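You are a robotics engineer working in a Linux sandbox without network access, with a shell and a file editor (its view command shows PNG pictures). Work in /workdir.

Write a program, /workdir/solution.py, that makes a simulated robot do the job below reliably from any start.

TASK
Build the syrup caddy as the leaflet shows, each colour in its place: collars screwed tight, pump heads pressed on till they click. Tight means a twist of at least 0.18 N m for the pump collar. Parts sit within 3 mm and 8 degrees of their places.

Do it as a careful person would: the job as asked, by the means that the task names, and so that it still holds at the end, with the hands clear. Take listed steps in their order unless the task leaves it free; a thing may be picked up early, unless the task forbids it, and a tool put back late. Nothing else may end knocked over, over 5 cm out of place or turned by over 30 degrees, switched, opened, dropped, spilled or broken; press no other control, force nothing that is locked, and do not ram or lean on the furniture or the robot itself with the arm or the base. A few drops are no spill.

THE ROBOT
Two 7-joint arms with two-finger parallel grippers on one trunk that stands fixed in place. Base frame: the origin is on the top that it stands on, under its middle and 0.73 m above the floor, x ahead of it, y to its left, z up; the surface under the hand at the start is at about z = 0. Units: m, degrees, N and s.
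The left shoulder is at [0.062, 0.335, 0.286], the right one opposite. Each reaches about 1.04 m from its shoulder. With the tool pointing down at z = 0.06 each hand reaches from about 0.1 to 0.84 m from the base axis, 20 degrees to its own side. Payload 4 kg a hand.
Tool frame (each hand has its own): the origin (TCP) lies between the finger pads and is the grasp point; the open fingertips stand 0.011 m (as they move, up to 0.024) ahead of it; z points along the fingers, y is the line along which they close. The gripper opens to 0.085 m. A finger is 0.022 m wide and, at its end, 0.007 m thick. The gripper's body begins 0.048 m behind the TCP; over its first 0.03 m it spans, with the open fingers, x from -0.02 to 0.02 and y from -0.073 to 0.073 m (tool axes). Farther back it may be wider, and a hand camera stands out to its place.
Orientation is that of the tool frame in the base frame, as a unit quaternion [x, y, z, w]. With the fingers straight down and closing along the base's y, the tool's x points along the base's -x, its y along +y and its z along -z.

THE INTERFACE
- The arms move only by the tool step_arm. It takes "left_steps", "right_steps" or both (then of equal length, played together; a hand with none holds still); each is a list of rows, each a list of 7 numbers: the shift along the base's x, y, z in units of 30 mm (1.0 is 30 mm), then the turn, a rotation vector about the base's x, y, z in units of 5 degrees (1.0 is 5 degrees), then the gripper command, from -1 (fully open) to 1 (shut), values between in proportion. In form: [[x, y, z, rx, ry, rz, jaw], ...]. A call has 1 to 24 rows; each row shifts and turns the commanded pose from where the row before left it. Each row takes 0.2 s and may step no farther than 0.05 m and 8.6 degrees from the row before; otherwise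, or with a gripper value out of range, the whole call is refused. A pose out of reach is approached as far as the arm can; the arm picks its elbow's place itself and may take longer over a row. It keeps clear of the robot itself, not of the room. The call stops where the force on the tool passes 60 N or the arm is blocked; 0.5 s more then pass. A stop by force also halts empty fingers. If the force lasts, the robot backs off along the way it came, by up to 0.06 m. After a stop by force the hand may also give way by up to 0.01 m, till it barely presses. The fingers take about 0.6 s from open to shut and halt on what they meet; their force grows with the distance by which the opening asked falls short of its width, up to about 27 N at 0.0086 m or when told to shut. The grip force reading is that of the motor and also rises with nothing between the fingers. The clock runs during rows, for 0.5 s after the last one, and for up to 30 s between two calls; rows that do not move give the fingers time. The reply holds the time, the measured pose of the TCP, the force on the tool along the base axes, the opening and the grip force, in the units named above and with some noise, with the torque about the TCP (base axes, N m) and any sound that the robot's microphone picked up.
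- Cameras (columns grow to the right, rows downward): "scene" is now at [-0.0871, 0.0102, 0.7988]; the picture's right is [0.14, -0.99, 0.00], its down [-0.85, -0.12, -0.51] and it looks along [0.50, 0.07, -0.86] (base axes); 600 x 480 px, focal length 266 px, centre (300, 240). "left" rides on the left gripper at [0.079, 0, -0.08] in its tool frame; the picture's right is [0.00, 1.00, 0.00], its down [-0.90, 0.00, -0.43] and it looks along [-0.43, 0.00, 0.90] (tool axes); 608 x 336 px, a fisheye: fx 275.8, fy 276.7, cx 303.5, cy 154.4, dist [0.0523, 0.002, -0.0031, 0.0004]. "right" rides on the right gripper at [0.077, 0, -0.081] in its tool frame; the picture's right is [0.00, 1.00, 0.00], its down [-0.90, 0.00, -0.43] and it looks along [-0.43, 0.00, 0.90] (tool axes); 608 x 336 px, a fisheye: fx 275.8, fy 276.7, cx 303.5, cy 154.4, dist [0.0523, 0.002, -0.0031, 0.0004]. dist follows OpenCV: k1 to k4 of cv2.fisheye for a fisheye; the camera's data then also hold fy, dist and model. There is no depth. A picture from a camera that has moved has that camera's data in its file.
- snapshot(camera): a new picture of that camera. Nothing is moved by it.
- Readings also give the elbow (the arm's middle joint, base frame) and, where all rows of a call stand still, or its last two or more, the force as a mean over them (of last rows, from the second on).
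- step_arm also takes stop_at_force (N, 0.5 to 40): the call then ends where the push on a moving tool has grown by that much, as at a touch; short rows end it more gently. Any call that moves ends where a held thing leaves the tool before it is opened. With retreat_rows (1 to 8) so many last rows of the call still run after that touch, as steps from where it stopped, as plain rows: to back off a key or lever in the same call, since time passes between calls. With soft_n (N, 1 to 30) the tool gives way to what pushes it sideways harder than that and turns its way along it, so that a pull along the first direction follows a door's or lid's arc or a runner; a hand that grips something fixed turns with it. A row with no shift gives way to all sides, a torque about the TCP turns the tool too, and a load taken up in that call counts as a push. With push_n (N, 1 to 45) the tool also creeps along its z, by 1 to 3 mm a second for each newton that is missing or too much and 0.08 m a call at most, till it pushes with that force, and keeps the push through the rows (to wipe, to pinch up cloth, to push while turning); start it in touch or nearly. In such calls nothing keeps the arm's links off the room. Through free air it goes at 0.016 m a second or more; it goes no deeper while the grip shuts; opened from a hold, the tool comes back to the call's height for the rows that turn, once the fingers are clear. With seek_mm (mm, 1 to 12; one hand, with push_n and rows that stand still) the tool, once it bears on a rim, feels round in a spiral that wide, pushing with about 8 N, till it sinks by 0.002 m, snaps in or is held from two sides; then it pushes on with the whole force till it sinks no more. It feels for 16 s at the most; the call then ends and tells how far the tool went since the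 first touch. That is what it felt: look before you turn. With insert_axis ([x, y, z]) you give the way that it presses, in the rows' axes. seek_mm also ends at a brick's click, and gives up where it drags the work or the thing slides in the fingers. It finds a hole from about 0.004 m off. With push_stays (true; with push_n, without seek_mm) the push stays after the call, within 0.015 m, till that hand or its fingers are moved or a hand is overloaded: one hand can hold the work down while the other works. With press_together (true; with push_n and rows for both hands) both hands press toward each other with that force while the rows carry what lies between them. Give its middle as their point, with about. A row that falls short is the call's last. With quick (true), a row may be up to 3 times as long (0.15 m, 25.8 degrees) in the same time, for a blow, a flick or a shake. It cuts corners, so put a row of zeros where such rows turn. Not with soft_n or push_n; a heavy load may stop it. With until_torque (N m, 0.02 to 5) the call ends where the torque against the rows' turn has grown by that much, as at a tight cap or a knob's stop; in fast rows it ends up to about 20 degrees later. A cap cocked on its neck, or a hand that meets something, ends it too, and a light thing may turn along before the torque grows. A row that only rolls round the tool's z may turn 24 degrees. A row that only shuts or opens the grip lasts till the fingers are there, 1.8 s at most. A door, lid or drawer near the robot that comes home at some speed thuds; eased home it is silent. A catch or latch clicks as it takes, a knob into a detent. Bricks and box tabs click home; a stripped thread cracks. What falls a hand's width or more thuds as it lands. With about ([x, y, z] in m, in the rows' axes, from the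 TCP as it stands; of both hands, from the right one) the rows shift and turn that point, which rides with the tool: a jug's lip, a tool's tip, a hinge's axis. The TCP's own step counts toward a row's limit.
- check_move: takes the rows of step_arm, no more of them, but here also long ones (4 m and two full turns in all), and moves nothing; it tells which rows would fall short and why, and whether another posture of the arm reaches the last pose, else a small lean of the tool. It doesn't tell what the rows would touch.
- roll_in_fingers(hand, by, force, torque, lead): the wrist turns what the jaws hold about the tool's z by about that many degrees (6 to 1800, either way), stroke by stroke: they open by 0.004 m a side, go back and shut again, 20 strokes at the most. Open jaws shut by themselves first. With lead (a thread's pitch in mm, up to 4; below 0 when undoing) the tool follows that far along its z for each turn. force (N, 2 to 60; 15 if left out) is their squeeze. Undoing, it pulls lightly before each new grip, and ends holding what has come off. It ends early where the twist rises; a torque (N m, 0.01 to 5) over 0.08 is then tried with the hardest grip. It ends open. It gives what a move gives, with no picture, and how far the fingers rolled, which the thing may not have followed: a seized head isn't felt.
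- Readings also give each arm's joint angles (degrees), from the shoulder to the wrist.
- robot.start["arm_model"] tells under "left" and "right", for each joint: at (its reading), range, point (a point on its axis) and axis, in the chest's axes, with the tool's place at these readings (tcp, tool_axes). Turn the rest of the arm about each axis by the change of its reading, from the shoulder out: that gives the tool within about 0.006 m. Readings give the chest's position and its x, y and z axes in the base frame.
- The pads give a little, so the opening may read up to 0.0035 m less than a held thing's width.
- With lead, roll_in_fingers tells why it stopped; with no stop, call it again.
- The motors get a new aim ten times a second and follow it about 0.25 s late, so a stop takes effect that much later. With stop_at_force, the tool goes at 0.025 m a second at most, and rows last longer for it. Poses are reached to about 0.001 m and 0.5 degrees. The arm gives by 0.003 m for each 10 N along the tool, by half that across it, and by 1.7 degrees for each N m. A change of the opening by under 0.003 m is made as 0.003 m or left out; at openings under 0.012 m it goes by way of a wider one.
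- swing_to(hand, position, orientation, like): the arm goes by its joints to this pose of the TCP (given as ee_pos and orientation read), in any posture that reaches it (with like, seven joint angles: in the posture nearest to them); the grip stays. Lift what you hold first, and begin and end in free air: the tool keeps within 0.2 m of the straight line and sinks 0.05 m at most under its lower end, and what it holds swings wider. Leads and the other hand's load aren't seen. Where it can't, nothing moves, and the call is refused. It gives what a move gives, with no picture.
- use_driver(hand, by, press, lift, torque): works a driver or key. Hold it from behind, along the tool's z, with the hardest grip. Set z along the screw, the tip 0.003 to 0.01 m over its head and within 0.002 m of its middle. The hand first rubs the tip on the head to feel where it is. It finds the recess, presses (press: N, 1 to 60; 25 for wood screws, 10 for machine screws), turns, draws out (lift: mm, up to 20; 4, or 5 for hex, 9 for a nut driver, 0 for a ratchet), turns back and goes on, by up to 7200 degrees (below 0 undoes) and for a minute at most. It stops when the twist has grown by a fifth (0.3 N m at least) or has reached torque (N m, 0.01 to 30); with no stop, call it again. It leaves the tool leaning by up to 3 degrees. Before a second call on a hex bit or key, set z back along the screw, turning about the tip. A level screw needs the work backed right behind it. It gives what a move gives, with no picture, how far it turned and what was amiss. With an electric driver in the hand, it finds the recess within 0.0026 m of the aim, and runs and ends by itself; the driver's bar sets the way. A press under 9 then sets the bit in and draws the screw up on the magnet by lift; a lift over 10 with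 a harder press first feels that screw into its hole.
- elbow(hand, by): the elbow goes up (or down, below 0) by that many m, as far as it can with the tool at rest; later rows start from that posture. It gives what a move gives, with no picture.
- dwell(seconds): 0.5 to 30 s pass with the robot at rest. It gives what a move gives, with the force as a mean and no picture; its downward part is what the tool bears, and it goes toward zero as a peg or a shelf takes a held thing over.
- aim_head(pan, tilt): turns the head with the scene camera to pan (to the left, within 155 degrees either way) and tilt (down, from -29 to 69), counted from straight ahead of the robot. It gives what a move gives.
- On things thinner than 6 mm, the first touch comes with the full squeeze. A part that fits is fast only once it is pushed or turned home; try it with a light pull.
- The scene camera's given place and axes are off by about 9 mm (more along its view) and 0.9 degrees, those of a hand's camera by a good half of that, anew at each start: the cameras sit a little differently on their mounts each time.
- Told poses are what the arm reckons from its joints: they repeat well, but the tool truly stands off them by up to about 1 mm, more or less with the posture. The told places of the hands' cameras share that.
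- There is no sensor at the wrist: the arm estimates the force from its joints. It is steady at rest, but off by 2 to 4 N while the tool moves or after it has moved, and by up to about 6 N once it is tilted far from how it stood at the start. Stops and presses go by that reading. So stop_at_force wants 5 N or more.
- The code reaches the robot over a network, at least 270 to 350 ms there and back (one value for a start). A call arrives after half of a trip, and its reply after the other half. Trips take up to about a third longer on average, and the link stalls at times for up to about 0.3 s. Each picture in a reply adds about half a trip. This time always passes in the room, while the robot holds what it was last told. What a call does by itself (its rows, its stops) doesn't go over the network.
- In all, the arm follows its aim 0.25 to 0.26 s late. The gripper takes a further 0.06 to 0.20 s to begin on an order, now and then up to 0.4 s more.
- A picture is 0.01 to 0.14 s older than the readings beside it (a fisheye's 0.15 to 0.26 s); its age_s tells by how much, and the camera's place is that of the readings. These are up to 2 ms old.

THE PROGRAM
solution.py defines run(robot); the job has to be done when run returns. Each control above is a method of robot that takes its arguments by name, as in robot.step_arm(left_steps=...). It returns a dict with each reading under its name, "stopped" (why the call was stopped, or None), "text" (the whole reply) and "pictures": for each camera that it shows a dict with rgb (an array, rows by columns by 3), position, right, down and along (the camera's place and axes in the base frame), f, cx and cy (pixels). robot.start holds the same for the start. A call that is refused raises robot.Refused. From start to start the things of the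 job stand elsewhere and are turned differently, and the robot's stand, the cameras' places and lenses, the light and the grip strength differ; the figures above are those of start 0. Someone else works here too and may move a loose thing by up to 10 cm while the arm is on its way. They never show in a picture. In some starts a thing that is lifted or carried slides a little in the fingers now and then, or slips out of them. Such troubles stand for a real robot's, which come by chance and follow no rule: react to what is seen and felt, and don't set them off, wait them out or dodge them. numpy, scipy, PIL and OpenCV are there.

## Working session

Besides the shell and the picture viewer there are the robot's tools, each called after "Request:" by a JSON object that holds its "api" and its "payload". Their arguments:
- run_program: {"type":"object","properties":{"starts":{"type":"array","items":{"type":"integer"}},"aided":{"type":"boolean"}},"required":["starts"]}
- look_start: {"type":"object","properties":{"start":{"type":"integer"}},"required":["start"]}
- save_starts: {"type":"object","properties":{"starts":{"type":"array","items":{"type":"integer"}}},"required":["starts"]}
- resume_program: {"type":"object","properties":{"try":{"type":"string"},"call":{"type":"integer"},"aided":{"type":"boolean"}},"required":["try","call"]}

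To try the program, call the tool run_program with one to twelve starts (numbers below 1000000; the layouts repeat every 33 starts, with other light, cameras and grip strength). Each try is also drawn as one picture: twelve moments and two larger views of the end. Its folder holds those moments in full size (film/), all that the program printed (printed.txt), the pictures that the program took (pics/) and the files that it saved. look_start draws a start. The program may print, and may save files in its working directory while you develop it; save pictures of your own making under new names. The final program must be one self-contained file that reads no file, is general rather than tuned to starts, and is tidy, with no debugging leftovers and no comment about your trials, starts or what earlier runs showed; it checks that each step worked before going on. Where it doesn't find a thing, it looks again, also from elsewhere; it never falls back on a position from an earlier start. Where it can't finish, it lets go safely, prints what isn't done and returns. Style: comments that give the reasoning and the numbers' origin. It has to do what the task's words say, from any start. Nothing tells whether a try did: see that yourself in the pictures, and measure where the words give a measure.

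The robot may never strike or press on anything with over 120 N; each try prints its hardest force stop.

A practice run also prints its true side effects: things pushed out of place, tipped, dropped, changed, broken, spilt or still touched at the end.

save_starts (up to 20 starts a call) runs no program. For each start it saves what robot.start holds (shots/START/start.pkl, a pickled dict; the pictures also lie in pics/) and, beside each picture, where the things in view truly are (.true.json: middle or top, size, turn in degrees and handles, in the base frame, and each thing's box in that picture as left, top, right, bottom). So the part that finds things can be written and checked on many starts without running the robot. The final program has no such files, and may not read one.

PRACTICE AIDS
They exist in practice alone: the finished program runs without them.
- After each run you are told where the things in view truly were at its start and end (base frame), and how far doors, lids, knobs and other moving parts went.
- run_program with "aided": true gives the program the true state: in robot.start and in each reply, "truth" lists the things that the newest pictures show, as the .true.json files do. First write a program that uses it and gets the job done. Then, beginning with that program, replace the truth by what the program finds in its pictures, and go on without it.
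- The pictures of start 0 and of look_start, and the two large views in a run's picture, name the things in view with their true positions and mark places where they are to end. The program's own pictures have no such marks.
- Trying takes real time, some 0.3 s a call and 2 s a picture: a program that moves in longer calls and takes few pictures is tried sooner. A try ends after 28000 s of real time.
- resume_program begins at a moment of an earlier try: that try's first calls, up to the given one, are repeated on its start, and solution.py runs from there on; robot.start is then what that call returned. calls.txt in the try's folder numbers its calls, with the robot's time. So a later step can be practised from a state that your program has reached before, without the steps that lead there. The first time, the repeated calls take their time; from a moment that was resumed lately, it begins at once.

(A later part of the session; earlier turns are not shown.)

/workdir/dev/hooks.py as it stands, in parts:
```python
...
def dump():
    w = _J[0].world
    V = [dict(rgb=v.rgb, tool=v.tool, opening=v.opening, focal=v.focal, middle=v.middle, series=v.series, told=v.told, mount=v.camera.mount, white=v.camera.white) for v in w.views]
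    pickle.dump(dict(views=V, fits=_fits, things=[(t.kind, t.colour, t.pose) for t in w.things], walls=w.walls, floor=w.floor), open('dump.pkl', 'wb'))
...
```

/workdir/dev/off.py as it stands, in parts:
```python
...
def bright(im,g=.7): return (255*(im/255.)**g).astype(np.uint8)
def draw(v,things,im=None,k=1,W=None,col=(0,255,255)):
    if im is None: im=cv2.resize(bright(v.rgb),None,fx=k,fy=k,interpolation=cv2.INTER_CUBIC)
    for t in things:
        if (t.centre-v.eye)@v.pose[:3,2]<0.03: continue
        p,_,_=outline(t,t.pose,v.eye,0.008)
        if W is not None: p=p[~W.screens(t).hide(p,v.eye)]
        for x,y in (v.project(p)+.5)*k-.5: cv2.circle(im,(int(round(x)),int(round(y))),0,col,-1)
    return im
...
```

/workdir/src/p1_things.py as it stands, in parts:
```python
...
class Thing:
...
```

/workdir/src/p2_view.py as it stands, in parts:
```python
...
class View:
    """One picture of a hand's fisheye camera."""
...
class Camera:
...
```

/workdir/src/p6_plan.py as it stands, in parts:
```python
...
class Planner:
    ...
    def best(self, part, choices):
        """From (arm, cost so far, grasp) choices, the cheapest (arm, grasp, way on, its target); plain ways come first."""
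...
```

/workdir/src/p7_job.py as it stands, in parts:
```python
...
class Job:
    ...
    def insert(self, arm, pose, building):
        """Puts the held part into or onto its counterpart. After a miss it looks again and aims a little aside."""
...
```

```bash
cd /workdir; cat src/p4_world.py src/p5_arm.py
```

```text
# ---------------------------------------------------------------------------------------- the room

CELL = 5 * MM
XS, YS = np.arange(0.03, 0.78, CELL), np.arange(-0.66, 0.66, CELL)     # the part of the top that is mapped
LEAFLET = 420, 300                                                     # mm, an A3 sheet
FREE = (10, 10, 8, 20, 20, 20)                                         # slack of a thing that may lean
FLAT = (10, 10, 0.7, 0.5, 0.5, 15)                                     # slack of a thing that rests on the level

# How each kind can rest: what points up in its frame, and after how much yaw it looks the same again.
# A lying bottle rests on its foot and its shoulder, a pump on its tube's end and its flange, a head on
# its skirt, its cap and its spout.
RESTS = {
    'bottle': [((0, 0, 1), 90), ((1, 0, 0.035), 360), ((1, 0, 1), 360)],
    'pump': [((1, 0, 0.11), 360)],
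    'collar': [((0, 0, 1), 1), ((0, 0, -1), 1), ((1, 0, 0), 180)],
    'head': [((0, 0, 1), 360), ((0, 0, -1), 360), ((-0.26, 0.94, 0.23), 360), ((-0.26, -0.94, 0.23), 360)],
    'plate': [((0, 0, 1), 180), ((0, 1, 0), 180)],
}


def resting(up):
    """The least turn that brings a direction of a part's frame to the top."""
    axis = cross(np.array(up, float), UP)
    return turn(unit(axis) if norm(axis) > 1e-6 else 'x', angle_between(np.array(up, float), UP))


def mosaic(views, points, value, screens=None):
    """The mean over the views of value(view, pixels) at some points; near views count more."""
    total = count = np.zeros(points.shape[:-1])
    for view in views:
        pixels = view.project(points)
        weight = view.read(view.clear, pixels) * ramp(norm(points - view.eye), 0.62, 0.3)
        if screens is not None:
            weight *= ~screens.hide(points.reshape(-1, 3), view.eye).reshape(weight.shape)
        total, count = total + weight * value(view, pixels), count + weight
    return total / np.maximum(count, 0.3)


def matching(colour):
    return lambda view, pixels: view.read(view.mask(colour), pixels) / 255


class World:
    """What is known of the room and of the things in it."""

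    def __init__(self):
        self.views = []
        self.things = []        # everything with a pose
        self.caddy = self.leaflet = None
        self.order = COLOURS    # from left to right, as the leaflet shows
        self.walls = (0.6, 0.44)    # x of the wall ahead and y of the wall to the left; cautious till they are measured
        self.shares = {}        # maps of colour that were worked out before
        self.floor = np.zeros((len(XS), len(YS)))       # heights of the top and the boards
        self.bumps = self.floor                         # the same with the cloth and a cell's margin

    def screens(self, *without):
        return Screens([thing for thing in self.things if thing not in without])

    def read_leaflet(self, spots):
        """Finds the leaning sheet among the triangulated spots, balances the cameras on its paper and reads it."""
        spots = spots[spots[:, 2] > 0.03]
        terms = np.c_[spots[:, 1:], np.ones(len(spots))]
        tries = [np.linalg.lstsq(terms[three], spots[three, 0], rcond=None)[0]
                 for three in np.random.default_rng(0).integers(len(spots), size=(60, 3))]
        on = max((np.abs(terms @ plane - spots[:, 0]) < 4 * MM for plane in tries), key=np.sum)
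        skew, lean, ahead = np.linalg.lstsq(terms[on], spots[on, 0], rcond=None)[0]
        y = np.median(spots[on, 1])
        foot = shift(ahead + skew * y, y) @ turn('z', -90 - np.degrees(np.arctan(skew)))
        sheet = turn('x', -np.degrees(np.arctan(lean)))

        def on_sheet(left, right, low, high):
            return carry(foot @ sheet, grid(np.arange(left, right, 2), [0], np.arange(low, high, 2))[:, 0] * MM)

        for camera in {id(view.camera): view.camera for view in self.views}.values():
            shots = [(view, view.project(on_sheet(-120, 120, 20, 200))) for view in self.views if view.camera is camera]
            rgb = np.concatenate([view.read(view.rgb, pixels)[view.read(view.clear, pixels) > 0] for view, pixels in shots])
            camera.white = np.median(rgb[rgb.sum(1) > np.median(rgb.sum(1))], 0).astype(np.float32)
        # Low down the paper stands out against the wooden top: that tells where its sides are.
        paper = mosaic(self.views, on_sheet(-340, 340, 4, 40), matching('grey')).mean(1)
        foot = foot @ shift((-340 + LEAFLET[0] / 2 + 2 * np.argmax(np.convolve(paper, np.ones(LEAFLET[0] // 2), 'valid'))) * MM)
        # The last of its eight panels shows the caddy from above, with the slots toward the reader.
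        panel = on_sheet(LEAFLET[0] / 4, LEAFLET[0] / 2, 20, LEAFLET[1] * 0.4)
        columns = {colour: (mosaic(self.views, panel, matching(colour)) ** 2).sum(1) for colour in COLOURS}
        if min(column.sum() for column in columns.values()) < 2:
            raise Trouble("the leaflet can't be read")
        self.order = sorted(COLOURS, key=lambda colour: np.argmax(ndimage.gaussian_filter1d(columns[colour], 3)))
        # The stand behind the sheet is taken to fill the space under it.
        back, top = np.sin(np.arctan(lean)) * LEAFLET[1], np.cos(np.arctan(lean)) * LEAFLET[1]
        self.leaflet = Thing('leaflet', pose=foot @ sheet, shape=[Prism(0, LEAFLET[1], LEAFLET[0], 8, y=4)])
        steps = [Prism(0, top * k / 5, LEAFLET[0], back / 5, y=back * (k + 0.5) / 5) for k in range(1, 6)]
        self.things += [self.leaflet, Thing('easel', pose=foot, shape=steps)]

    def map_room(self):
        """The grey walls begin where the wooden top ends; boards and cloth are told by their colours."""
        screens = Screens([self.leaflet])
        grey = mosaic(self.views, grid(XS, YS, [0.0])[:, :, 0], matching('grey'), screens)

        def wall(places, profile, beyond):
            rise = ndimage.gaussian_filter1d(profile, 1.5, order=1)
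            return places[np.argmax(rise * (places > beyond))]

        beside = np.abs(np.abs(YS - self.leaflet.pose[1, 3]) - 0.32) < 0.08
        self.walls = (wall(XS, grey[:, beside].mean(1), self.leaflet.pose[0, 3] + 0.1),
                      wall(YS, grey[(XS > 0.2) & (XS < 0.65)].mean(0), self.leaflet.pose[1, 3] + 0.3))
        boards, cloth = (mosaic(self.views, grid(XS, YS, [BOARD])[:, :, 0], matching(colour), screens) > 0.5 for colour in ('board', 'cloth'))
        patches, count = ndimage.label(ndimage.binary_opening(boards, np.ones((3, 3))))
        for patch in range(1, count + 1):
            cells = np.argwhere(patches == patch)[:, ::-1].astype(np.int32)
            if len(cells) > 700:    # a third of a board
                cv2.fillConvexPoly(self.floor, np.rint(cv2.boxPoints(cv2.minAreaRect(cells))).astype(np.int32), BOARD)
        # The crumpled cloth rises from its rim to about 30 mm.
        cloth = ndimage.binary_fill_holes(ndimage.binary_closing(ndimage.binary_opening(cloth, np.ones((2, 2))), iterations=2))
        self.bumps = ndimage.grey_dilation(np.maximum(self.floor, (ndimage.distance_transform_edt(cloth) * CELL).clip(0, 0.03)), 3)

    def floor_at(self, points, heights=None):
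        i, j = (np.rint((points[..., k] - axis[0]) / CELL).astype(int).clip(0, len(axis) - 1) for k, axis in enumerate((XS, YS)))
        return (self.floor if heights is None else heights)[i, j]

    def skyline(self, held=None):
        """The height at which things are carried: 25 mm over the tallest loose thing."""
        return 0.025 + max([0.147] + [carry(thing.pose, thing.corners)[:, 2].max() for thing in self.things
                                      if thing.colour and thing is not held and thing.pose[2, 3] < 0.16])

    def clearance(self, balls, things):
        """For each row of balls, their least distance from the top, the walls and the things (50 mm at most)."""
        centres, radii = balls[..., :3], balls[..., 3]
        gaps = centres[..., 2] - self.floor_at(centres, self.bumps) + 2 * MM      # heights are known best
        for axis, wall in enumerate(self.walls):
            gaps = np.minimum(gaps, wall - 6 * MM - centres[..., axis])     # a wall is found to about a map cell
        low, high = centres.min((0, 1)), centres.max((0, 1))
        for thing in things:
            if norm(thing.centre - thing.centre.clip(low, high)) < thing.reach + 0.1:
                near = norm(centres - thing.centre) < thing.reach + radii + 0.05
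                gaps[near] = np.minimum(gaps[near], thing.distance(centres[near]))
        return (gaps - radii).min(-1).clip(None, 0.05)

    def best_views(self, thing, centre, views, count):
        """The views that show most of the thing there, the near ones first."""
        screens = self.screens(thing)
        probes = centre + 0.4 * thing.reach * np.r_[np.eye(3)[:2], -np.eye(3)[:2], [UP * 0.5, UP * 0.1]]
        worth = [np.mean(view.read(view.clear, view.project(probes)) * ~screens.hide(probes, view.eye)) / norm(centre - view.eye)
                 for view in views]
        return [views[k] for k in np.argsort(worth)[::-1][:count] if worth[k] > 0.3 * max(worth)]

    def find_caddy(self, caddy, views):
        """Edges at the plate's and at the sockets' height line up over the views: slide their pattern over them."""
        def edges(view, pixels):
            logs = cv2.GaussianBlur(np.log(view.rgb[..., 2] + np.float32(20)), (0, 0), 1.2)
            return view.read(np.hypot(*np.gradient(logs)).clip(0, 0.08), pixels)

        sheets = []
        for prisms in (caddy.shape[:1], caddy.shape[1:4]):
            points = grid(XS, YS, [prisms[0].corners[-1, 2]])[:, :, 0]
            sheet = mosaic(views, points, edges, Screens([self.leaflet])) * mosaic(views, points, matching('grey')).clip(0.1, 0.5)
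            sheets.append((prisms, sheet - ndimage.uniform_filter(sheet, 7)))
        guesses = []
        for yaw in range(-180, 180, 3):
            score = 0
            for prisms, sheet in sheets:
                pattern = np.zeros((65, 65), np.uint8)
                for prism in prisms:
                    corners = carry(turn('z', yaw), prism.corners[:4])[:, 1::-1] / CELL + 32
                    cv2.polylines(pattern, [np.rint(corners * 16).astype(np.int32)], True, 255, 1, cv2.LINE_AA, 4)
                score = score + cv2.filter2D(sheet.astype(np.float32), -1, pattern / np.float32(255))
            i, j = np.unravel_index(score.argmax(), score.shape)
            guesses.append((score[i, j], shift(XS[i], YS[j]) @ turn('z', yaw)))
        return self.best_fit(caddy, [max(guesses, key=lambda guess: guess[0])[1]], views, FLAT)

    def best_fit(self, thing, guesses, views, slack):
        """Fits each guess; returns the best pose and the share of its outline that was found."""
        if not guesses:
            return None, 0.0
        screens = self.screens(thing)
        views = self.best_views(thing, carry(guesses[0], thing.middle), views, 7)
        if len(guesses) > 3:
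            rough = [fit(thing, pose, views[:5], screens, slack, (8, 5, 3)) for pose in guesses]
            guesses = [pose for pose, _ in sorted(rough, key=lambda found: -found[1])[:3]]
        return max((fit(thing, pose, views, screens, slack) for pose in guesses), key=lambda found: found[1])

    def spots(self, colour, views, heights, size, count):
        """Places where the views agree on a patch of this colour and size that no known thing explains."""
        key = (colour, heights, *views)
        if key not in self.shares:
            self.shares[key] = np.mean([mosaic(views, grid(XS, YS, [z])[:, :, 0], matching(colour)) for z in heights], 0)
        share = self.shares[key]
        score = ndimage.gaussian_filter(share, size / CELL / 4) - ndimage.gaussian_filter(share, size / CELL)
        peaks = np.argwhere((score == ndimage.maximum_filter(score, 7)) & (score > 0.03))
        peaks = peaks[np.argsort(-score[tuple(peaks.T)])]
        places = np.c_[XS[peaks[:, 0]], YS[peaks[:, 1]], np.full(len(peaks), np.mean(heights))]
        free = (places[:, 0] < self.walls[0]) & (places[:, 1] < self.walls[1])
        for thing in self.things:
            if thing.kind not in ('caddy', 'stand'):
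                free &= thing.distance(places) > (10 * MM if thing.colour in (colour, '') else 0)
        return places[free][:count]

    def guesses(self, part, spot, views):
        """For each way to rest, the poses near the spot that the part's colour fills best without spilling over."""
        cell = part.reach / 10
        corner = np.r_[spot[:2] - 18 * cell, 0]
        block = mosaic(self.best_views(part, spot, views, 7), corner + cell * grid(*map(np.arange, (37, 37, 27))), matching(part.colour))
        probes = grid(*[np.arange(-12, 13) * cell] * 3).reshape(-1, 3) + part.middle
        depth = np.min([prism.distance(probes) for prism in part.shape], 0)
        inside, shell = (some[::len(some) // 60 + 1] for some in (probes[depth < 0.2 * cell], probes[np.abs(depth - 3 * cell) < cell / 2]))
        nudges = grid(np.arange(-6, 7), np.arange(-6, 7), [0]).reshape(-1, 1, 1, 3)
        found = []
        for up, period in RESTS[part.kind]:
            rest = resting(up) @ shift(*-part.middle)
            height = self.floor_at(spot) - carry(rest, part.corners)[:, 2].min()
            poses = np.array([shift(*spot[:2], height) @ turn('z', yaw) @ rest for yaw in range(0, period, 12)])
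            filled = []
            for points in (inside, shell):
                index = (np.rint((carry(poses, points) - corner) / cell).astype(int) + nudges).clip(0, np.subtract(block.shape, 1))
                filled.append(np.mean(block[index[..., 0], index[..., 1], index[..., 2]] ** 2, -1))
            score = filled[0] - 0.5 * filled[1]
            best = score.max(0)
            peaks = np.flatnonzero(best == ndimage.maximum_filter1d(best, 5, mode='wrap'))
            for yaw in peaks[np.argsort(-best[peaks])][:3]:
                found.append((best[yaw], moved(poses[yaw], nudges[score[:, yaw].argmax(), 0, 0] * cell)))
        found.sort(key=lambda guess: -guess[0])
        return [pose for score, pose in found[:7] if score > max(0.03, 0.45 * found[0][0])]

    def fit_at(self, part, spot, views):
        """The part's pose near a spot. It is taken to lean only where that fits clearly better than resting flat."""
        guesses = self.guesses(part, spot, views)
        pose, share = self.best_fit(part, guesses, views, FLAT)
        if pose is None or part.kind == 'plate':
            return pose, share
        starts = [pose] + guesses[:1]
        # On a board's edge a part leans away from the board.
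        centre, ring = carry(pose, part.middle), Prism(0, 0, 2).corners / MM
        uphill = self.floor_at(centre + 0.8 * part.reach * ring) @ ring
        if norm(uphill) > BOARD:
            lean = turn(unit(cross(uphill, UP)), np.degrees(BOARD / part.reach))
            starts.append(shift(*centre[:2], part.middle[2] + BOARD / 2) @ lean @ turn('z', yaw_of(pose)) @ shift(*-part.middle))
        leaning, better = self.best_fit(part, starts, views, FREE)
        return (leaning, better) if better > share + 0.04 else (pose, share)

    def find_part(self, part, views):
        """Tries the likeliest spots of the part's colour."""
        heights, size = {'bottle': ((0.03, 0.05), 0.07), 'plate': ((0.012, 0.035), 0.04)}.get(part.kind, ((0.016,), 0.035))
        best = self.find_in_tube(part, views) if part.kind == 'pump' else (None, 0.0)
        for spot in self.spots(part.colour, views, heights, size, 4) if best[1] < 0.55 else ():
            best = max(best, self.fit_at(part, spot, views), key=lambda found: found[1])
            if best[1] > 0.5:
                break
        return best

    def find_in_tube(self, pump, views):
        """A pump stands in a grey tube, unless it has fallen."""
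        both = Thing('pump', 'grey', shape=SHAPES['tube'] + pump.shape[3:])
        spots = self.spots('grey', views, (0.03, 0.06, 0.09, 0.12), 0.03, 3)
        return max((self.best_fit(both, [shift(*spot[:2], self.floor_at(spot))], views, FLAT) for spot in spots),
                   key=lambda found: found[1], default=(None, 0.0))


# ---------------------------------------------------------------------------------------- the arms

class Chain:
    """An arm's kinematics, in radians. Its joints turn about z and y by turns when it points straight up."""

    def __init__(self, model, chest):
        self.at = np.radians(model['at'])
        self.limits = np.radians(model['range']).T
        self.points, self.axes = carry(chest, np.array(model['point'])), unit(np.array(model['axis']) @ chest[:3, :3].T)
        tool = shift(*model['tcp'])
        tool[:3, :3] = Rotation.from_matrix(np.transpose(model['tool_axes'])).as_matrix()
        self.tool = chest @ tool
        (self.raised,), (points,), (axes,) = self.forward(np.zeros((1, 7)))
        self.shoulder, self.signs = points[1], np.rint(axes.sum(1))
        self.lengths = np.diff(np.r_[points[1::2, 2], self.raised[2, 3]])      # upper arm, forearm, wrist to TCP

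    def forward(self, joints):
        """For rows of joint angles: the tool's poses, and a point on each joint's axis with that axis."""
        pose, points, axes = np.tile(np.eye(4), (len(joints), 1, 1)), [], []
        for point, axis, angles in zip(self.points, self.axes, (joints - self.at).T):
            points.append(pose[:, :3, :3] @ point + pose[:, :3, 3])
            axes.append(pose[:, :3, :3] @ axis)
            pose[:, :3, :3] = pose[:, :3, :3] @ Rotation.from_rotvec(angles[:, None] * axis).as_matrix()
            pose[:, :3, 3] = points[-1] - pose[:, :3, :3] @ point
        return pose @ self.tool, np.stack(points, 1), np.stack(axes, 1)

    def solve(self, tools):
        """Joint angles for tool poses, with the elbow on top, and by how many degrees they stay within their range."""
        upper, fore, hand = self.lengths
        x, y, z = (tools[:, :3, 3] - hand * tools[:, :3, 2] - self.shoulder).T
        bend = np.arccos(np.clip((x * x + y * y + z * z - upper ** 2 - fore ** 2) / (2 * upper * fore), -1, 1))
        pan, lift = np.arctan2(y, x), np.arctan2(np.hypot(x, y), z) - np.arctan2(fore * np.sin(bend), upper + fore * np.cos(bend))
        forearm = Rotation.from_euler('ZY', np.c_[pan, lift + bend]).as_matrix()
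        wrist = np.swapaxes(forearm, 1, 2) @ tools[:, :3, :3] @ self.raised[:3, :3].T
        way = np.where(wrist[:, 0, 2] < -0.4 * np.abs(wrist[:, 1, 2]), -1, 1)   # keeps the forearm's roll small
        joints = self.signs * np.c_[pan, lift, 0 * pan, bend, np.arctan2(way * wrist[:, 1, 2], way * wrist[:, 0, 2]),
                                    way * np.arccos(wrist[:, 2, 2].clip(-1, 1)), np.arctan2(way * wrist[:, 2, 1], -way * wrist[:, 2, 0])]
        for _ in range(4):      # the links' small sideways offsets are left to Newton's method
            reached, points, axes = self.forward(joints)
            error = np.c_[tools[:, :3, 3] - reached[:, :3, 3],
                          cross(reached[:, :3, :3].swapaxes(1, 2), tools[:, :3, :3].swapaxes(1, 2)).sum(1) / 2]
            rates = np.concatenate([cross(axes, reached[:, None, :3, 3] - points), axes], 2)
            rates[:, 2] = 0
            joints = joints + (rates @ np.linalg.solve(rates.swapaxes(1, 2) @ rates + 1e-5 * np.eye(6), error[..., None]))[..., 0]
        # The robot shifts its elbow when a joint nears an end; a straight wrist or elbow makes it swing too.
        room = np.c_[joints - self.limits[0], self.limits[1] - joints, np.abs(joints[:, [3, 5]]) - 0.15].min(1)
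        return joints, np.where(norm(error) < MM, np.degrees(room), -90)

    def balls(self, joints):
        """The tool's poses, and balls that fill the arm from the middle of the upper arm to the hand."""
        tools, points, _ = self.forward(joints)
        knots = [points[:, 2], points[:, 3], points[:, 5], tools[:, :3, 3] - 0.18 * tools[:, :3, 2]]
        centres = np.concatenate([np.linspace(a, b, count, axis=1) for a, b, count in zip(knots, knots[1:], (4, 8, 4))], 1)
        return tools, np.concatenate([centres, np.full((*centres.shape[:2], 1), 0.05)], 2)


def carry_balls(poses, balls):
    return np.concatenate([carry(poses, balls[..., :3]), np.broadcast_to(balls[..., 3:], (len(poses), balls.shape[-2], 1))], 2)


def rod(start, end, width):
    """An obstacle in the shape of a round bar; the width is in mm."""
    return Thing('robot', pose=shift(*start) @ inverse(resting(end - start)),
                 shape=[Prism(-width / 2, norm(end - start) / MM + width / 2, width)])


class Arm:
    """One arm with its hand and camera, and the calls that move it."""

    def __init__(self, name, robot, readings, world):
        self.name, self.robot, self.readings, self.world = name, robot, readings, world
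        chest = shift(*readings['chest position'])
        chest[:3, :3] = np.transpose(readings['chest axes'])
        self.chain = Chain(readings['arm_model'][name], chest)
        self.side = np.sign(self.chain.shoulder[1])
        self.park = tool_pose(0.33, 0.31 * self.side, 0.40, 180)
        self.parked = self.outline(self.chain.solve(self.park[None])[0][0])
        self.camera = Camera()
        self.other = None
        self.jaw = -1.0
        self.held = self.grasp = self.width = None      # the part in the hand, the tool's pose in its frame, its width

    @property
    def tool(self):
        pose = shift(*self.readings[f'{self.name}_ee_pos'])
        pose[:3, :3] = Rotation.from_quat(self.readings[f'{self.name}_orientation']).as_matrix()
        return pose

    @property
    def joints(self):
        return np.radians(self.readings[f'{self.name}_joint angles'])

    @property
    def opening(self):
        return self.readings[f'{self.name}_grip_width']

    def outline(self, joints):
        """The arm and hand in a posture, as obstacles for the other arm."""
        (tool,), (points,), _ = self.chain.forward(joints[None])
        hand = Thing('robot', pose=tool, shape=[Prism(-90, 24, 44, 150), Prism(-180, -75, 160, 100, x=20)])
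        knots = [points[1], points[3], points[5], tool[:3, 3] - 0.18 * tool[:3, 2]]
        return [rod(a, b, 105) for a, b in zip(knots, knots[1:])] + [hand]

    def load(self):
        """Balls in the tool's frame that stand for the hand and for what it holds."""
        balls = hand_balls(self.opening)
        if self.held is None:
            return balls
        corners = carry(inverse(self.grasp), self.held.corners[::3])
        return np.r_[balls, np.c_[corners, np.full(len(corners), 2 * MM)]]

    def call(self, control, **arguments):
        """Runs a control and keeps its readings. Raises if the part in the hand got lost meanwhile."""
        try:
            reply = getattr(self.robot, control)(**arguments)
        except self.robot.Refused as refusal:
            raise Trouble(f'{control} was refused: {refusal}') from None
        self.readings.update(reply)
        if self.held is not None:
            part = self.held
            part.pose = self.tool @ inverse(self.grasp)
            if self.opening < self.width - 5 * MM or 'left the' in (reply['stopped'] or ''):
                self.held, part.sure, part.since = None, False, len(self.world.views)
                raise Trouble(f'the {part} slipped out of the fingers')
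        return reply

    def rows(self, target, step):
        start = self.tool
        move = target[:3, 3] - start[:3, 3]
        spin = Rotation.from_matrix(target[:3, :3] @ start[:3, :3].T).as_rotvec(degrees=True)
        count = int(max(norm(move) / step, norm(spin) / 6)) + 1
        return [np.r_[move / count / 0.03, spin / count / 5, self.jaw].tolist()] * count

    def line(self, target, step=0.04, **options):
        """Moves the tool in a straight line, `step` a row. Returns the last reply."""
        rows = self.rows(target, step)
        for first in range(0, len(rows), 24):
            reply = self.call('step_arm', **{f'{self.name}_steps': rows[first:first + 24]}, **options)
            if reply['stopped']:
                break
        return reply

    def go(self, target, within=0.5 * MM, **options):
        """A straight move that has to arrive. Rows count from the last aim, so a second try takes out what is left."""
        for _ in range(3):
            if norm(target[:3, 3] - self.tool[:3, 3]) < within and np.abs(target - self.tool).max() < max(0.006, 5 * within):
                return
            stopped = self.line(target, **options)['stopped']
            if stopped:
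                raise Trouble(f'the {self.name} hand was stopped: {stopped}')
        if norm(target[:3, 3] - self.tool[:3, 3]) > within + 2 * MM:
            raise Trouble(f"the {self.name} hand doesn't get to its place")

    def grip(self, opening):
        self.jaw = float(np.clip(1 - 2 * opening / 0.085, -1, 1))
        self.call('step_arm', **{f'{self.name}_steps': [[0, 0, 0, 0, 0, 0, self.jaw]]})

    def swing(self, joints):
        (tool,), _, _ = self.chain.forward(joints[None])
        stopped = self.call('swing_to', hand=self.name, position=tool[:3, 3].tolist(), like=np.degrees(joints).tolist(),
                            orientation=Rotation.from_matrix(tool[:3, :3]).as_quat().tolist())['stopped']
        if stopped:
            raise Trouble(f'the {self.name} arm was stopped: {stopped}')

    def path_is_free(self, start, end, obstacles):
        """Whether a swing keeps 20 mm from everything, or at least nearly as far as its two ends are."""
        joints = np.linspace(start, end, int(np.degrees(np.abs(end - start).max()) / 3) + 3)
        tools, links = self.chain.balls(joints)
        gaps = self.world.clearance(np.concatenate([links, carry_balls(tools, self.load())], 1), obstacles)
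        sag = min(tools[0, 2, 3], tools[-1, 2, 3]) - tools[:, 2, 3].min()
        return gaps.min() > min(0.02, gaps[0] - 2 * MM, gaps[-1] - 2 * MM) and sag < 0.04 and np.all(joints < self.chain.limits[1])

    def travel(self, target):
        """Swings the tool to a pose in free air, by way of another posture if the direct way is barred."""
        (end,), (room,) = self.chain.solve(target[None])
        if room < 0:
            raise Trouble(f"the {self.name} arm can't reach there")
        if np.degrees(np.abs(end - self.joints).max()) < 1:
            return
        obstacles = [thing for thing in self.world.things if thing is not self.held] + self.other.outline(self.other.joints)
        random, refusals = np.random.default_rng(0), 0
        for spread in np.r_[0, np.linspace(0.1, 0.8, 120)]:
            start = self.joints
            via = (start + end) / 2 + spread * random.normal(size=7) * (1, 0.7, 0, 0.7, 0.3, 0.5, 1)
            legs = [end] if spread == 0 else [via.clip(self.chain.limits[0] + 0.1, self.chain.limits[1] - 0.1), end]
            if all(self.path_is_free(a, b, obstacles) for a, b in zip([start] + legs, legs)):
                try:
                    for joints in legs:
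                        self.swing(joints)
                    return
                except Trouble as trouble:
                    refusals += 1
                    if 'refused' not in str(trouble) or refusals > 4:
                        raise
        raise Trouble(f'no free way for the {self.name} arm')

    def raised(self, tools, balls=None):
        """The tool's poses lifted till the hand and its load pass over all that stands on the top."""
        balls = carry_balls(tools.reshape(-1, 4, 4), self.load() if balls is None else balls)
        lift = (self.world.skyline(self.held) - (balls[..., 2] - balls[..., 3]).min(1)).clip(0)
        return moved(tools, np.outer(lift, UP).reshape(tools.shape[:-2] + (3,)))

    def rise(self):
        self.go(self.raised(self.tool), within=10 * MM)

    def rest(self):
        if np.abs(self.tool - self.park).max() > 0.03:
            self.rise()
            self.travel(self.park)

    def look(self):
        """Takes a picture. A fisheye's picture is up to 0.26 s old, less than the pause that ends each move."""
        picture = self.robot.snapshot(camera=self.name)['pictures'][self.name]
        view = View(len(self.world.views), picture, self.camera, self.tool, self.opening)
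        self.world.views.append(view)
        return view
```

```bash
cd /workdir; cat src/p6_plan.py; cat dev/off.py; ls runs/010_start0 runs/010_start0/pics | head -30
```

```text
# ---------------------------------------------------------------------------------- choosing grasps

BACK = 0.05     # the hand comes in and leaves along its fingers over this distance
GAP = 0.014     # it opens this much wider than the part

SYMMETRY = {'bottle': 4, 'pump': 24, 'collar': 24, 'head': 1, 'plate': 2}   # round parts are tried every 15 degrees
STEEPEST = {'bottle': 32, 'pump': 90, 'collar': 47, 'head': 20, 'plate': 90}  # most lean of the hand that builds it in

# Where the pads can hold each kind: height on its axis (mm), width there (mm), turns about the axis, leans away
# from the axis, how far the fingertips reach past that place (mm), and a cost for being less firm.
GRIPS = {
    'bottle': [(74, 54, range(0, 360, 90), (0, 15, 30, 45), 10, 0.0), (56, 54, range(0, 360, 90), (40, 50, 60, 90), 12, 0.2),
               (97, 27, range(0, 360, 30), (0, 20, 30), 6, 1.0)],
    'pump': [(114, 12, range(0, 360, 15), (0, 15, 30), 9, 0.0), (116, 12, range(0, 360, 15), (45, 60, 75), 5, 0.2)],
    'collar': [(12, 36, range(0, 360, 15), (0, 15, 30), 7, 0.0), (12, 36, range(0, 360, 15), (0, 20, 35, 45, 60, 180), 1, 0.6)],
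    'head': [(16, 27.5, range(0, 360, 15), (0, 15, 30), 9, 0.0), (16, 27.5, range(0, 360, 15), (0, 20, 35, 50), 2, 0.8),
             (6, 22, range(0, 360, 15), (180, 160), 4, 0.3), (0, 22, range(0, 360, 15), (90, 105), 6, 0.5)],
    'plate': [(26, 46, (90, 270), (0, 20, 25, 30, 35, 42, 50, 60), 8, 0.0), (28, 4, (0, 180), (0, 30), 10, 0.5)],
}


@dataclass(eq=False)
class Grasp:
    pose: np.ndarray    # of the tool, in the part's frame
    width: float
    cost: float = 0.0
    style: tuple = ()   # grasps of one style are alike but for the part's symmetry


@functools.cache
def grasps_of(kind):
    """All grasps in which nothing but the pads touches the part."""
    part, grasps = Thing(kind, pose=shift()), []
    for row, (height, width, turns, leans, bite, cost) in enumerate(GRIPS[kind]):
        shut, opened = hand_balls(width * MM), hand_balls(width * MM + GAP)
        fingertip = shut[:PAD_BALLS, 2].max() + 3 * MM
        for yaw, lean in itertools.product(turns, sorted({way * lean % 360 for lean in leans for way in (1, -1)})):
            pose = tool_pose(0, 0, height * MM, yaw, lean) @ shift(z=bite * MM - fingertip)
            gaps = [part.distance(carry(pose, balls[:, :3])) - balls[:, 3] for balls in (shut, opened)]
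            if gaps[0][:PAD_BALLS].min() > -MM and gaps[0][PAD_BALLS:].min() > 0 and gaps[1].min() > 3 * MM:
                grasps.append(Grasp(pose, width * MM, cost, (row, lean, yaw % (360 // SYMMETRY[kind]))))
    return grasps


def spins(pose, count):
    return np.array([pose @ turn('z', 360 * k / count) for k in range(count)])


def ball_gap(a, b):
    return (norm(a[:, None, :3] - b[None, :, :3]) - a[:, None, 3] - b[None, :, 3]).min()


class Planner:
    """Rates the ways to take a part and to get rid of it again. Costs are about 1 for each thing that is awkward."""

    def __init__(self, world, arms):
        self.world, self.arms = world, arms
        self.failed = []    # tool poses at which something went wrong

    def rate(self, arm, part, tools, widths, least=3 * MM):
        """The cost of coming to each tool pose with the part between the fingers; infinite where it can't be done."""
        joints, room = arm.chain.solve(tools)
        tilt = 180 - tilt_of(tools)
        costs = np.full(len(tools), np.inf)
        obstacles = [thing for thing in self.world.things if thing is not part]
        obstacles += arm.other.parked
        for width in set(widths):
            rows = np.flatnonzero((widths == width) & (room > 5) & (tilt < 80))
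            gaps = np.full(len(tools), 0.05)
            shut, opened = hand_balls(width), hand_balls(width + GAP)
            below = (part.corners[:, 2].max() if part.kind in ('bottle', 'pump') else 0.03)
            stops = [(0, 0, shut), (0, 0, opened), (0.4, 0, opened), (1, 0, opened), (1, 0.4, opened), (1, 1, opened),
                     (0, 0.15, shut), (0, 0.4, shut), (0, 1, shut)]
            for back, up, balls in stops:
                if not len(rows):
                    break
                poses = tools[rows] @ shift(z=-back * BACK)
                lift = (self.world.skyline(part) + (0.02 if back else below - 0.01) - poses[:, 2, 3]).clip(0)
                poses = moved(poses, np.outer(up * lift, UP))
                there, spare = arm.chain.solve(poses)
                room[rows] = np.where(np.abs(there - joints[rows]).max(1) < 0.9, np.minimum(room[rows], spare), -90)
                everything = np.concatenate([carry_balls(poses, balls), arm.chain.balls(there)[1]], 1)
                gaps[rows] = np.minimum(gaps[rows], self.world.clearance(everything, obstacles))
                rows = rows[(gaps[rows] > least) & (room[rows] > 5)]
            costs[rows] = ((tilt / 35) ** 2 + 1.5 * ramp(gaps, 9 * MM, 3 * MM) ** 2 + 0.3 * ramp(gaps, 0.03, 0.0)
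                           + ramp(room, 25, 5) ** 2 + 0.1 * np.abs(joints - arm.joints).max(1))[rows]
        for pose in self.failed:
            costs += 1.5 * (norm(tools[:, :3, 3] - pose[:3, 3]) < 0.02) * (np.abs(tools - pose).max((1, 2)) < 0.4)
        return costs

    def picks(self, arm, part, pose):
        """For each style, the best grasp of the part at that pose, with its cost."""
        grasps, best = grasps_of(part.kind), {}
        costs = self.rate(arm, part, pose @ np.array([grasp.pose for grasp in grasps]), np.array([grasp.width for grasp in grasps]))
        for cost, grasp in sorted(zip(costs, grasps), key=lambda rated: rated[0]):
            if np.isfinite(cost):
                best.setdefault(grasp.style, (cost + grasp.cost, grasp))
        return list(best.values())

    def places(self, arm, part, grasps, poses):
        """For each grasp, the cost of the best of these poses for the part, and that pose."""
        tools = poses[None] @ np.array([grasp.pose for grasp in grasps]).reshape(-1, 1, 4, 4)
        widths = np.repeat([grasp.width for grasp in grasps], len(poses))
        costs = self.rate(arm, part, tools.reshape(-1, 4, 4), widths).reshape(len(grasps), len(poses))
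        return [(row.min(), poses[row.argmin()]) for row in costs]

    def direct(self, arm, part, grasps):
        """For each grasp, the cost of building the part in with it and the pose that the part then takes."""
        goals = spins(self.world.caddy.pose @ part.seat, SYMMETRY[part.kind])
        return [(cost if 180 - tilt_of(grasp.pose) <= STEEPEST[part.kind] else np.inf, pose)
                for grasp, (cost, pose) in zip(grasps, self.places(arm, part, grasps, goals))]

    def onward(self, part, pose):
        """The least cost of taking the part from a pose straight to its place."""
        costs = [np.inf]
        for arm in self.arms:
            picks = self.picks(arm, part, pose)
            if picks:
                ends = self.direct(arm, part, [grasp for _, grasp in picks])
                costs += [first + second for (first, _), (second, _) in zip(picks, ends)]
        return min(costs)

    def stages(self, part):
        """Where the part can wait upright for a new grasp: in an empty holder, or on a free spot in the middle."""
        world = self.world
        others = [thing for thing in world.things if thing is not part]
        if part.kind in HOLDERS:
            holders = [thing.pose for thing in others if thing.kind == HOLDERS[part.kind]]
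            if part.kind == 'plate':
                holders += [world.caddy.pose @ seat_of('plate', place) for place in range(3)]
            taken = [thing.pose for thing in world.things if thing.kind == part.kind and thing.sure and thing not in (arm.held for arm in self.arms)]
            return [spins(pose, SYMMETRY[part.kind]) for pose in holders if all(norm((pose - other)[:3, 3]) > 0.02 for other in taken)]
        spots = grid(np.arange(0.15, 0.5, 0.02), np.arange(-0.3, 0.31, 0.02), [0.0]).reshape(-1, 3)
        floor = world.floor_at(spots[:, None] + Prism(0, 0, 100).corners)
        space = np.min([thing.distance(spots + 0.02 * UP) for thing in others], 0)
        worth = np.where((np.ptp(floor, axis=1) == 0) & (space > 0.05), space.clip(None, 0.08) * 3 - norm(spots - (0.25, 0, 0)), -9)
        chosen = []
        while len(chosen) < 4 and worth.max() > -9:
            best = worth.argmax()
            chosen.append(spins(shift(*spots[best, :2], floor[best, 0]), 12))
            worth[norm(spots - spots[best]) < 0.07] = -9
        return chosen

    def staged(self, arm, part, grasps, known):
        """For each grasp, the cost of getting the part to its place by way of a stage, and its pose on that stage."""
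        best = [(np.inf, None)] * len(grasps)
        for number, poses in enumerate(self.stages(part)):
            ends = self.places(arm, part, grasps, poses)
            if min(cost for cost, _ in ends) < np.inf:
                if number not in known:
                    known[number] = self.onward(part, poses[0])
                best = [min(old, (cost + known[number] + 1.5 + 0.2 * number, pose), key=lambda end: end[0]) for old, (cost, pose) in zip(best, ends)]
        return best

    def handed(self, arm, part, grasps):
        """For each grasp, the cost of passing the part to the other hand, and the grasp that it can take it with."""
        takes = [grasp for grasp in grasps_of(part.kind) if 180 - tilt_of(grasp.pose) <= STEEPEST[part.kind]]
        styles = {grasp.style: grasp for grasp in takes}
        ends = dict(zip(styles, (cost for cost, _ in self.direct(arm.other, part, list(styles.values())))))
        takes.sort(key=lambda take: take.cost + min(ends[take.style], 4))

        def sweep(grasp):
            """The fingers as they shut, and as they come in open."""
            shut, opened = (hand_balls(width)[:FINGER_BALLS] for width in (grasp.width, grasp.width + GAP))
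            poses = np.array([grasp.pose @ shift(z=-back) for back in (0, 0.01, 0.025)])
            return carry_balls(grasp.pose[None], shut)[0], carry_balls(poses, opened).reshape(-1, 4)

        found = []
        for give in grasps:
            holding, leaving = sweep(give)
            best = (np.inf, None)
            for take in takes:
                cost = 4 + take.cost + min(ends[take.style], 4)
                if cost >= best[0]:
                    break
                if angle_between(give.pose[:3, 2], take.pose[:3, 2]) > 85:
                    taking, coming = sweep(take)
                    gap = min(ball_gap(holding, np.r_[taking, coming]), ball_gap(taking, leaving))
                    if gap > MM:
                        best = min(best, (cost + ramp(gap, 4 * MM, MM), take), key=lambda end: end[0])
            found.append(best)
        return found

    def best(self, part, choices):
        """From (arm, cost so far, grasp) choices, the cheapest (arm, grasp, way on, its target); plain ways come first."""
        known, plans = {}, []
        ways = (('build', self.direct, 3.5), ('stage', functools.partial(self.staged, known=known), 12), ('pass', self.handed, 0))
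        for way, ends_of, good_enough in ways:
            for arm in self.arms:
                own = sorted(((cost, grasp) for who, cost, grasp in choices if who is arm), key=lambda rated: rated[0])
                own = own if way == 'build' else own[:16]
                if own:
                    ends = ends_of(arm, part, [grasp for _, grasp in own])
                    plans += [(first + second, arm, grasp, way, target) for (first, grasp), (second, target) in zip(own, ends)]
            plan = min(plans, key=lambda plan: plan[0], default=(np.inf,))
            if plan[0] < good_enough:
                break
        if not np.isfinite(plan[0]):
            raise Trouble(f'no way was found to get the {part} to its place')
        return plan[1:]

    def to_pick(self, part):
        return self.best(part, [(arm, *rated) for arm in self.arms for rated in self.picks(arm, part, part.pose)])

    def to_go_on(self, arm):
        return self.best(arm.held, [(arm, 0.0, Grasp(arm.grasp, arm.width))])[2:]

    def meeting(self, giver, take):
        """A pose for the part in the air at which both arms are at ease and far from each other."""
        poses = np.tile(shift(0.36, 0, 0.36), (3000, 1, 1))
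        poses[:, :3, :3] = Rotation.random(len(poses), random_state=0).as_matrix()
        ease, postures = 0, []
        for arm, grasp in ((giver, giver.grasp), (giver.other, take.pose)):
            (joints, room), (_, spare) = (arm.chain.solve(poses @ grasp @ shift(z=-back)) for back in (0, 1.5 * BACK))
            ease = ease + np.where(np.minimum(room, spare) > 8, np.minimum(room, spare).clip(None, 30) / 30 - arm.side * (poses @ grasp)[:, 1, 2], -99)
            postures.append(joints)
        for k in np.argsort(-ease)[:20]:
            balls = [arm.chain.balls(joints[k:k + 1])[1] for arm, joints in zip((giver, giver.other), postures)]
            if ease[k] > -50 and ball_gap(balls[0][0], balls[1][0]) > 0.05 and self.world.clearance(np.concatenate(balls, 1), self.world.things)[0] > 0.03:
                return poses[k]
        raise Trouble('the hands have no place to meet')
"""offline harness"""
import sys,glob,pickle,time,os
src=''.join(open(f).read() for f in sorted(glob.glob('/workdir/src/p*.py')))
import linecache; open('/workdir/tmp/all.py','w').write(src)
sys.path.insert(0,'/workdir/tmp'); sys.path.insert(0,'/workdir/dev')
sys.dont_write_bytecode=True
from all import *
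import all as M
from viz import sheet
ALLT=pickle.load(open('/workdir/tmp/allt.pkl','rb'))
RUNS={int(d.split('start')[1]):d for d in sorted(glob.glob('/workdir/runs/00[89]_start*')+glob.glob('/workdir/runs/01[01]_start*')) if os.path.exists(d+'/shots.pkl')}
def qpose(p,q):
    T=shift(*p); T[:3,:3]=Rotation.from_quat(q).as_matrix(); return T
def views_of(n,cache=True):
    S=pickle.load(open(RUNS[n]+'/shots.pkl','rb')); cams={h:Camera() for h in('left','right')}
    V=[View(i,s,cams[s['cam']],qpose(s['read'][s['cam']+'_ee_pos'],s['read'][s['cam']+'_orientation']),s['read'][s['cam']+'_grip_width']) for i,s in enumerate(S)]
    f=f'/workdir/tmp/c{n}.pkl'
    if cache and os.path.exists(f): C=pickle.load(open(f,'rb'))
    else:
        C={}
        for h in cams: sp=calibrate([v for v in V if v.camera is cams[h]]); C[h]=(cams[h].mount,sp)
        pickle.dump(C,open(f,'wb'))
    for h in cams: cams[h].mount=C[h][0]
    return V,np.concatenate([C[h][1] for h in cams])
def bright(im,g=.7): return (255*(im/255.)**g).astype(np.uint8)
def draw(v,things,im=None,k=1,W=None,col=(0,255,255)):
    if im is None: im=cv2.resize(bright(v.rgb),None,fx=k,fy=k,interpolation=cv2.INTER_CUBIC)
    for t in things:
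        if (t.centre-v.eye)@v.pose[:3,2]<0.03: continue
        p,_,_=outline(t,t.pose,v.eye,0.008)
        if W is not None: p=p[~W.screens(t).hide(p,v.eye)]
        for x,y in (v.project(p)+.5)*k-.5: cv2.circle(im,(int(round(x)),int(round(y))),0,col,-1)
    return im
def crop(v,t,W=None,k=3,r=45,things=None):
    im=draw(v,things or [t],k=k,W=W); x,y=np.rint(v.project(t.centre)*k).astype(int); R=r*k
    im=cv2.copyMakeBorder(im,R,R,R,R,0); x=np.clip(x,0,608*k); y=np.clip(y,0,336*k); return np.ascontiguousarray(im[y:y+2*R,x:x+2*R])
NAMES={'bottle':'bottle','pump':'syrup pump','collar':'collar','head':'pump head','plate':'name plate','caddy':'caddy'}
def tcentre(t): return carry(t.pose,np.array([.013,0,.0115])) if t.kind=='head' else t.centre
def err(t,L):
    c=[x for x in L if NAMES[t.kind] in x['name'] and (t.kind not in('bottle','plate') or t.colour in x['name'])]
    x=min(c,key=lambda x:norm(tcentre(t)-x['centre'])); e=(tcentre(t)-x['centre'])*1000
    dy=0
    if x['tilt']<3 and t.kind in('bottle','head','plate','caddy'):
        per={'bottle':90,'plate':180}.get(t.kind,360); dy=(yaw_of(t.pose)-x['yaw']+(90 if t.kind=='head' else 0)+per/2)%per-per/2
    return e,dy,tilt_of(t.pose),x['tilt']
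runs/010_start0:
calls.txt
dump.pkl
film
film.png
log.txt
pics
printed.txt
solution.py

runs/010_start0/pics:
000_left.json
000_left.png
000_right.json
000_right.png
000_scene.json
000_scene.png
004_left.json
004_left.png
007_left.json
007_left.png
009_left.json
009_left.png
012_left.json
012_left.png
015_left.json
015_left.png
017_left.json
017_left.png
020_left.json
```

```bash
cd /workdir; cat >> dev/off.py <<'EOF'
def load(run):
    D=pickle.load(open(f'/workdir/runs/{run}/dump.pkl','rb')); V=[]; cams={}
    for i,d in enumerate(D['views']):
        v=View.__new__(View); v.number=i; v.tool=d['tool']; v.opening=d['opening']; v.rgb=d['rgb']; v.focal=d['focal']; v.middle=d['middle']; v.series=d['series']; v.told=d['told']
        v.camera=cams.setdefault(d['mount'].tobytes(),Camera(d['mount'],d['white'])); v._clear=None; v._masks={}; V.append(v)
    D['V']=V; return D
def showfits(D,nums,k=2,box=None,kinds=None):
    ims=[]
    for n in nums:
        v=D['V'][n]; im=cv2.resize(bright(v.rgb),None,fx=k,fy=k,interpolation=cv2.INTER_CUBIC); best={}
        for f in D['fits']:
            if f[0]==n and (kinds is None or f[1] in kinds) and f[5]>=best.get(f[1:3],(0,)*6)[5]: best[f[1:3]]=f
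        for f in best.values(): draw(v,[Thing(f[1],f[2],f[4])],im,k,col=(255,0,255) if f[1]=='caddy' else (0,255,255))
        if box: im=im[box[1]*k:box[3]*k,box[0]*k:box[2]*k]
        im=np.ascontiguousarray(im); cv2.putText(im,str(n),(4,16),0,.6,(255,255,0),2); ims.append(im)
    return ims
def save(name,ims,cols=2):
    h=max(i.shape[0] for i in ims); w=max(i.shape[1] for i in ims); rows=-(-len(ims)//cols); S=np.zeros((rows*h,cols*w,3),np.uint8)
    for j,i in enumerate(ims): S[j//cols*h:][:i.shape[0],j%cols*w:][:,:i.shape[1]]=i
    cv2.imwrite('/workdir/tmp/'+name+'.png',S[...,::-1])
EOF
rm -f tmp/*.png; cat > tmp/a.py <<'EOF'
import sys; sys.path.insert(0,'/workdir/dev')
from off import *
D=load('010_start0'); save('a',showfits(D,[20,23,24,28],box=(100,0,508,336)))
EOF
OMP_NUM_THREADS=1 python3 tmp/a.py
```

```text
(no output)
```

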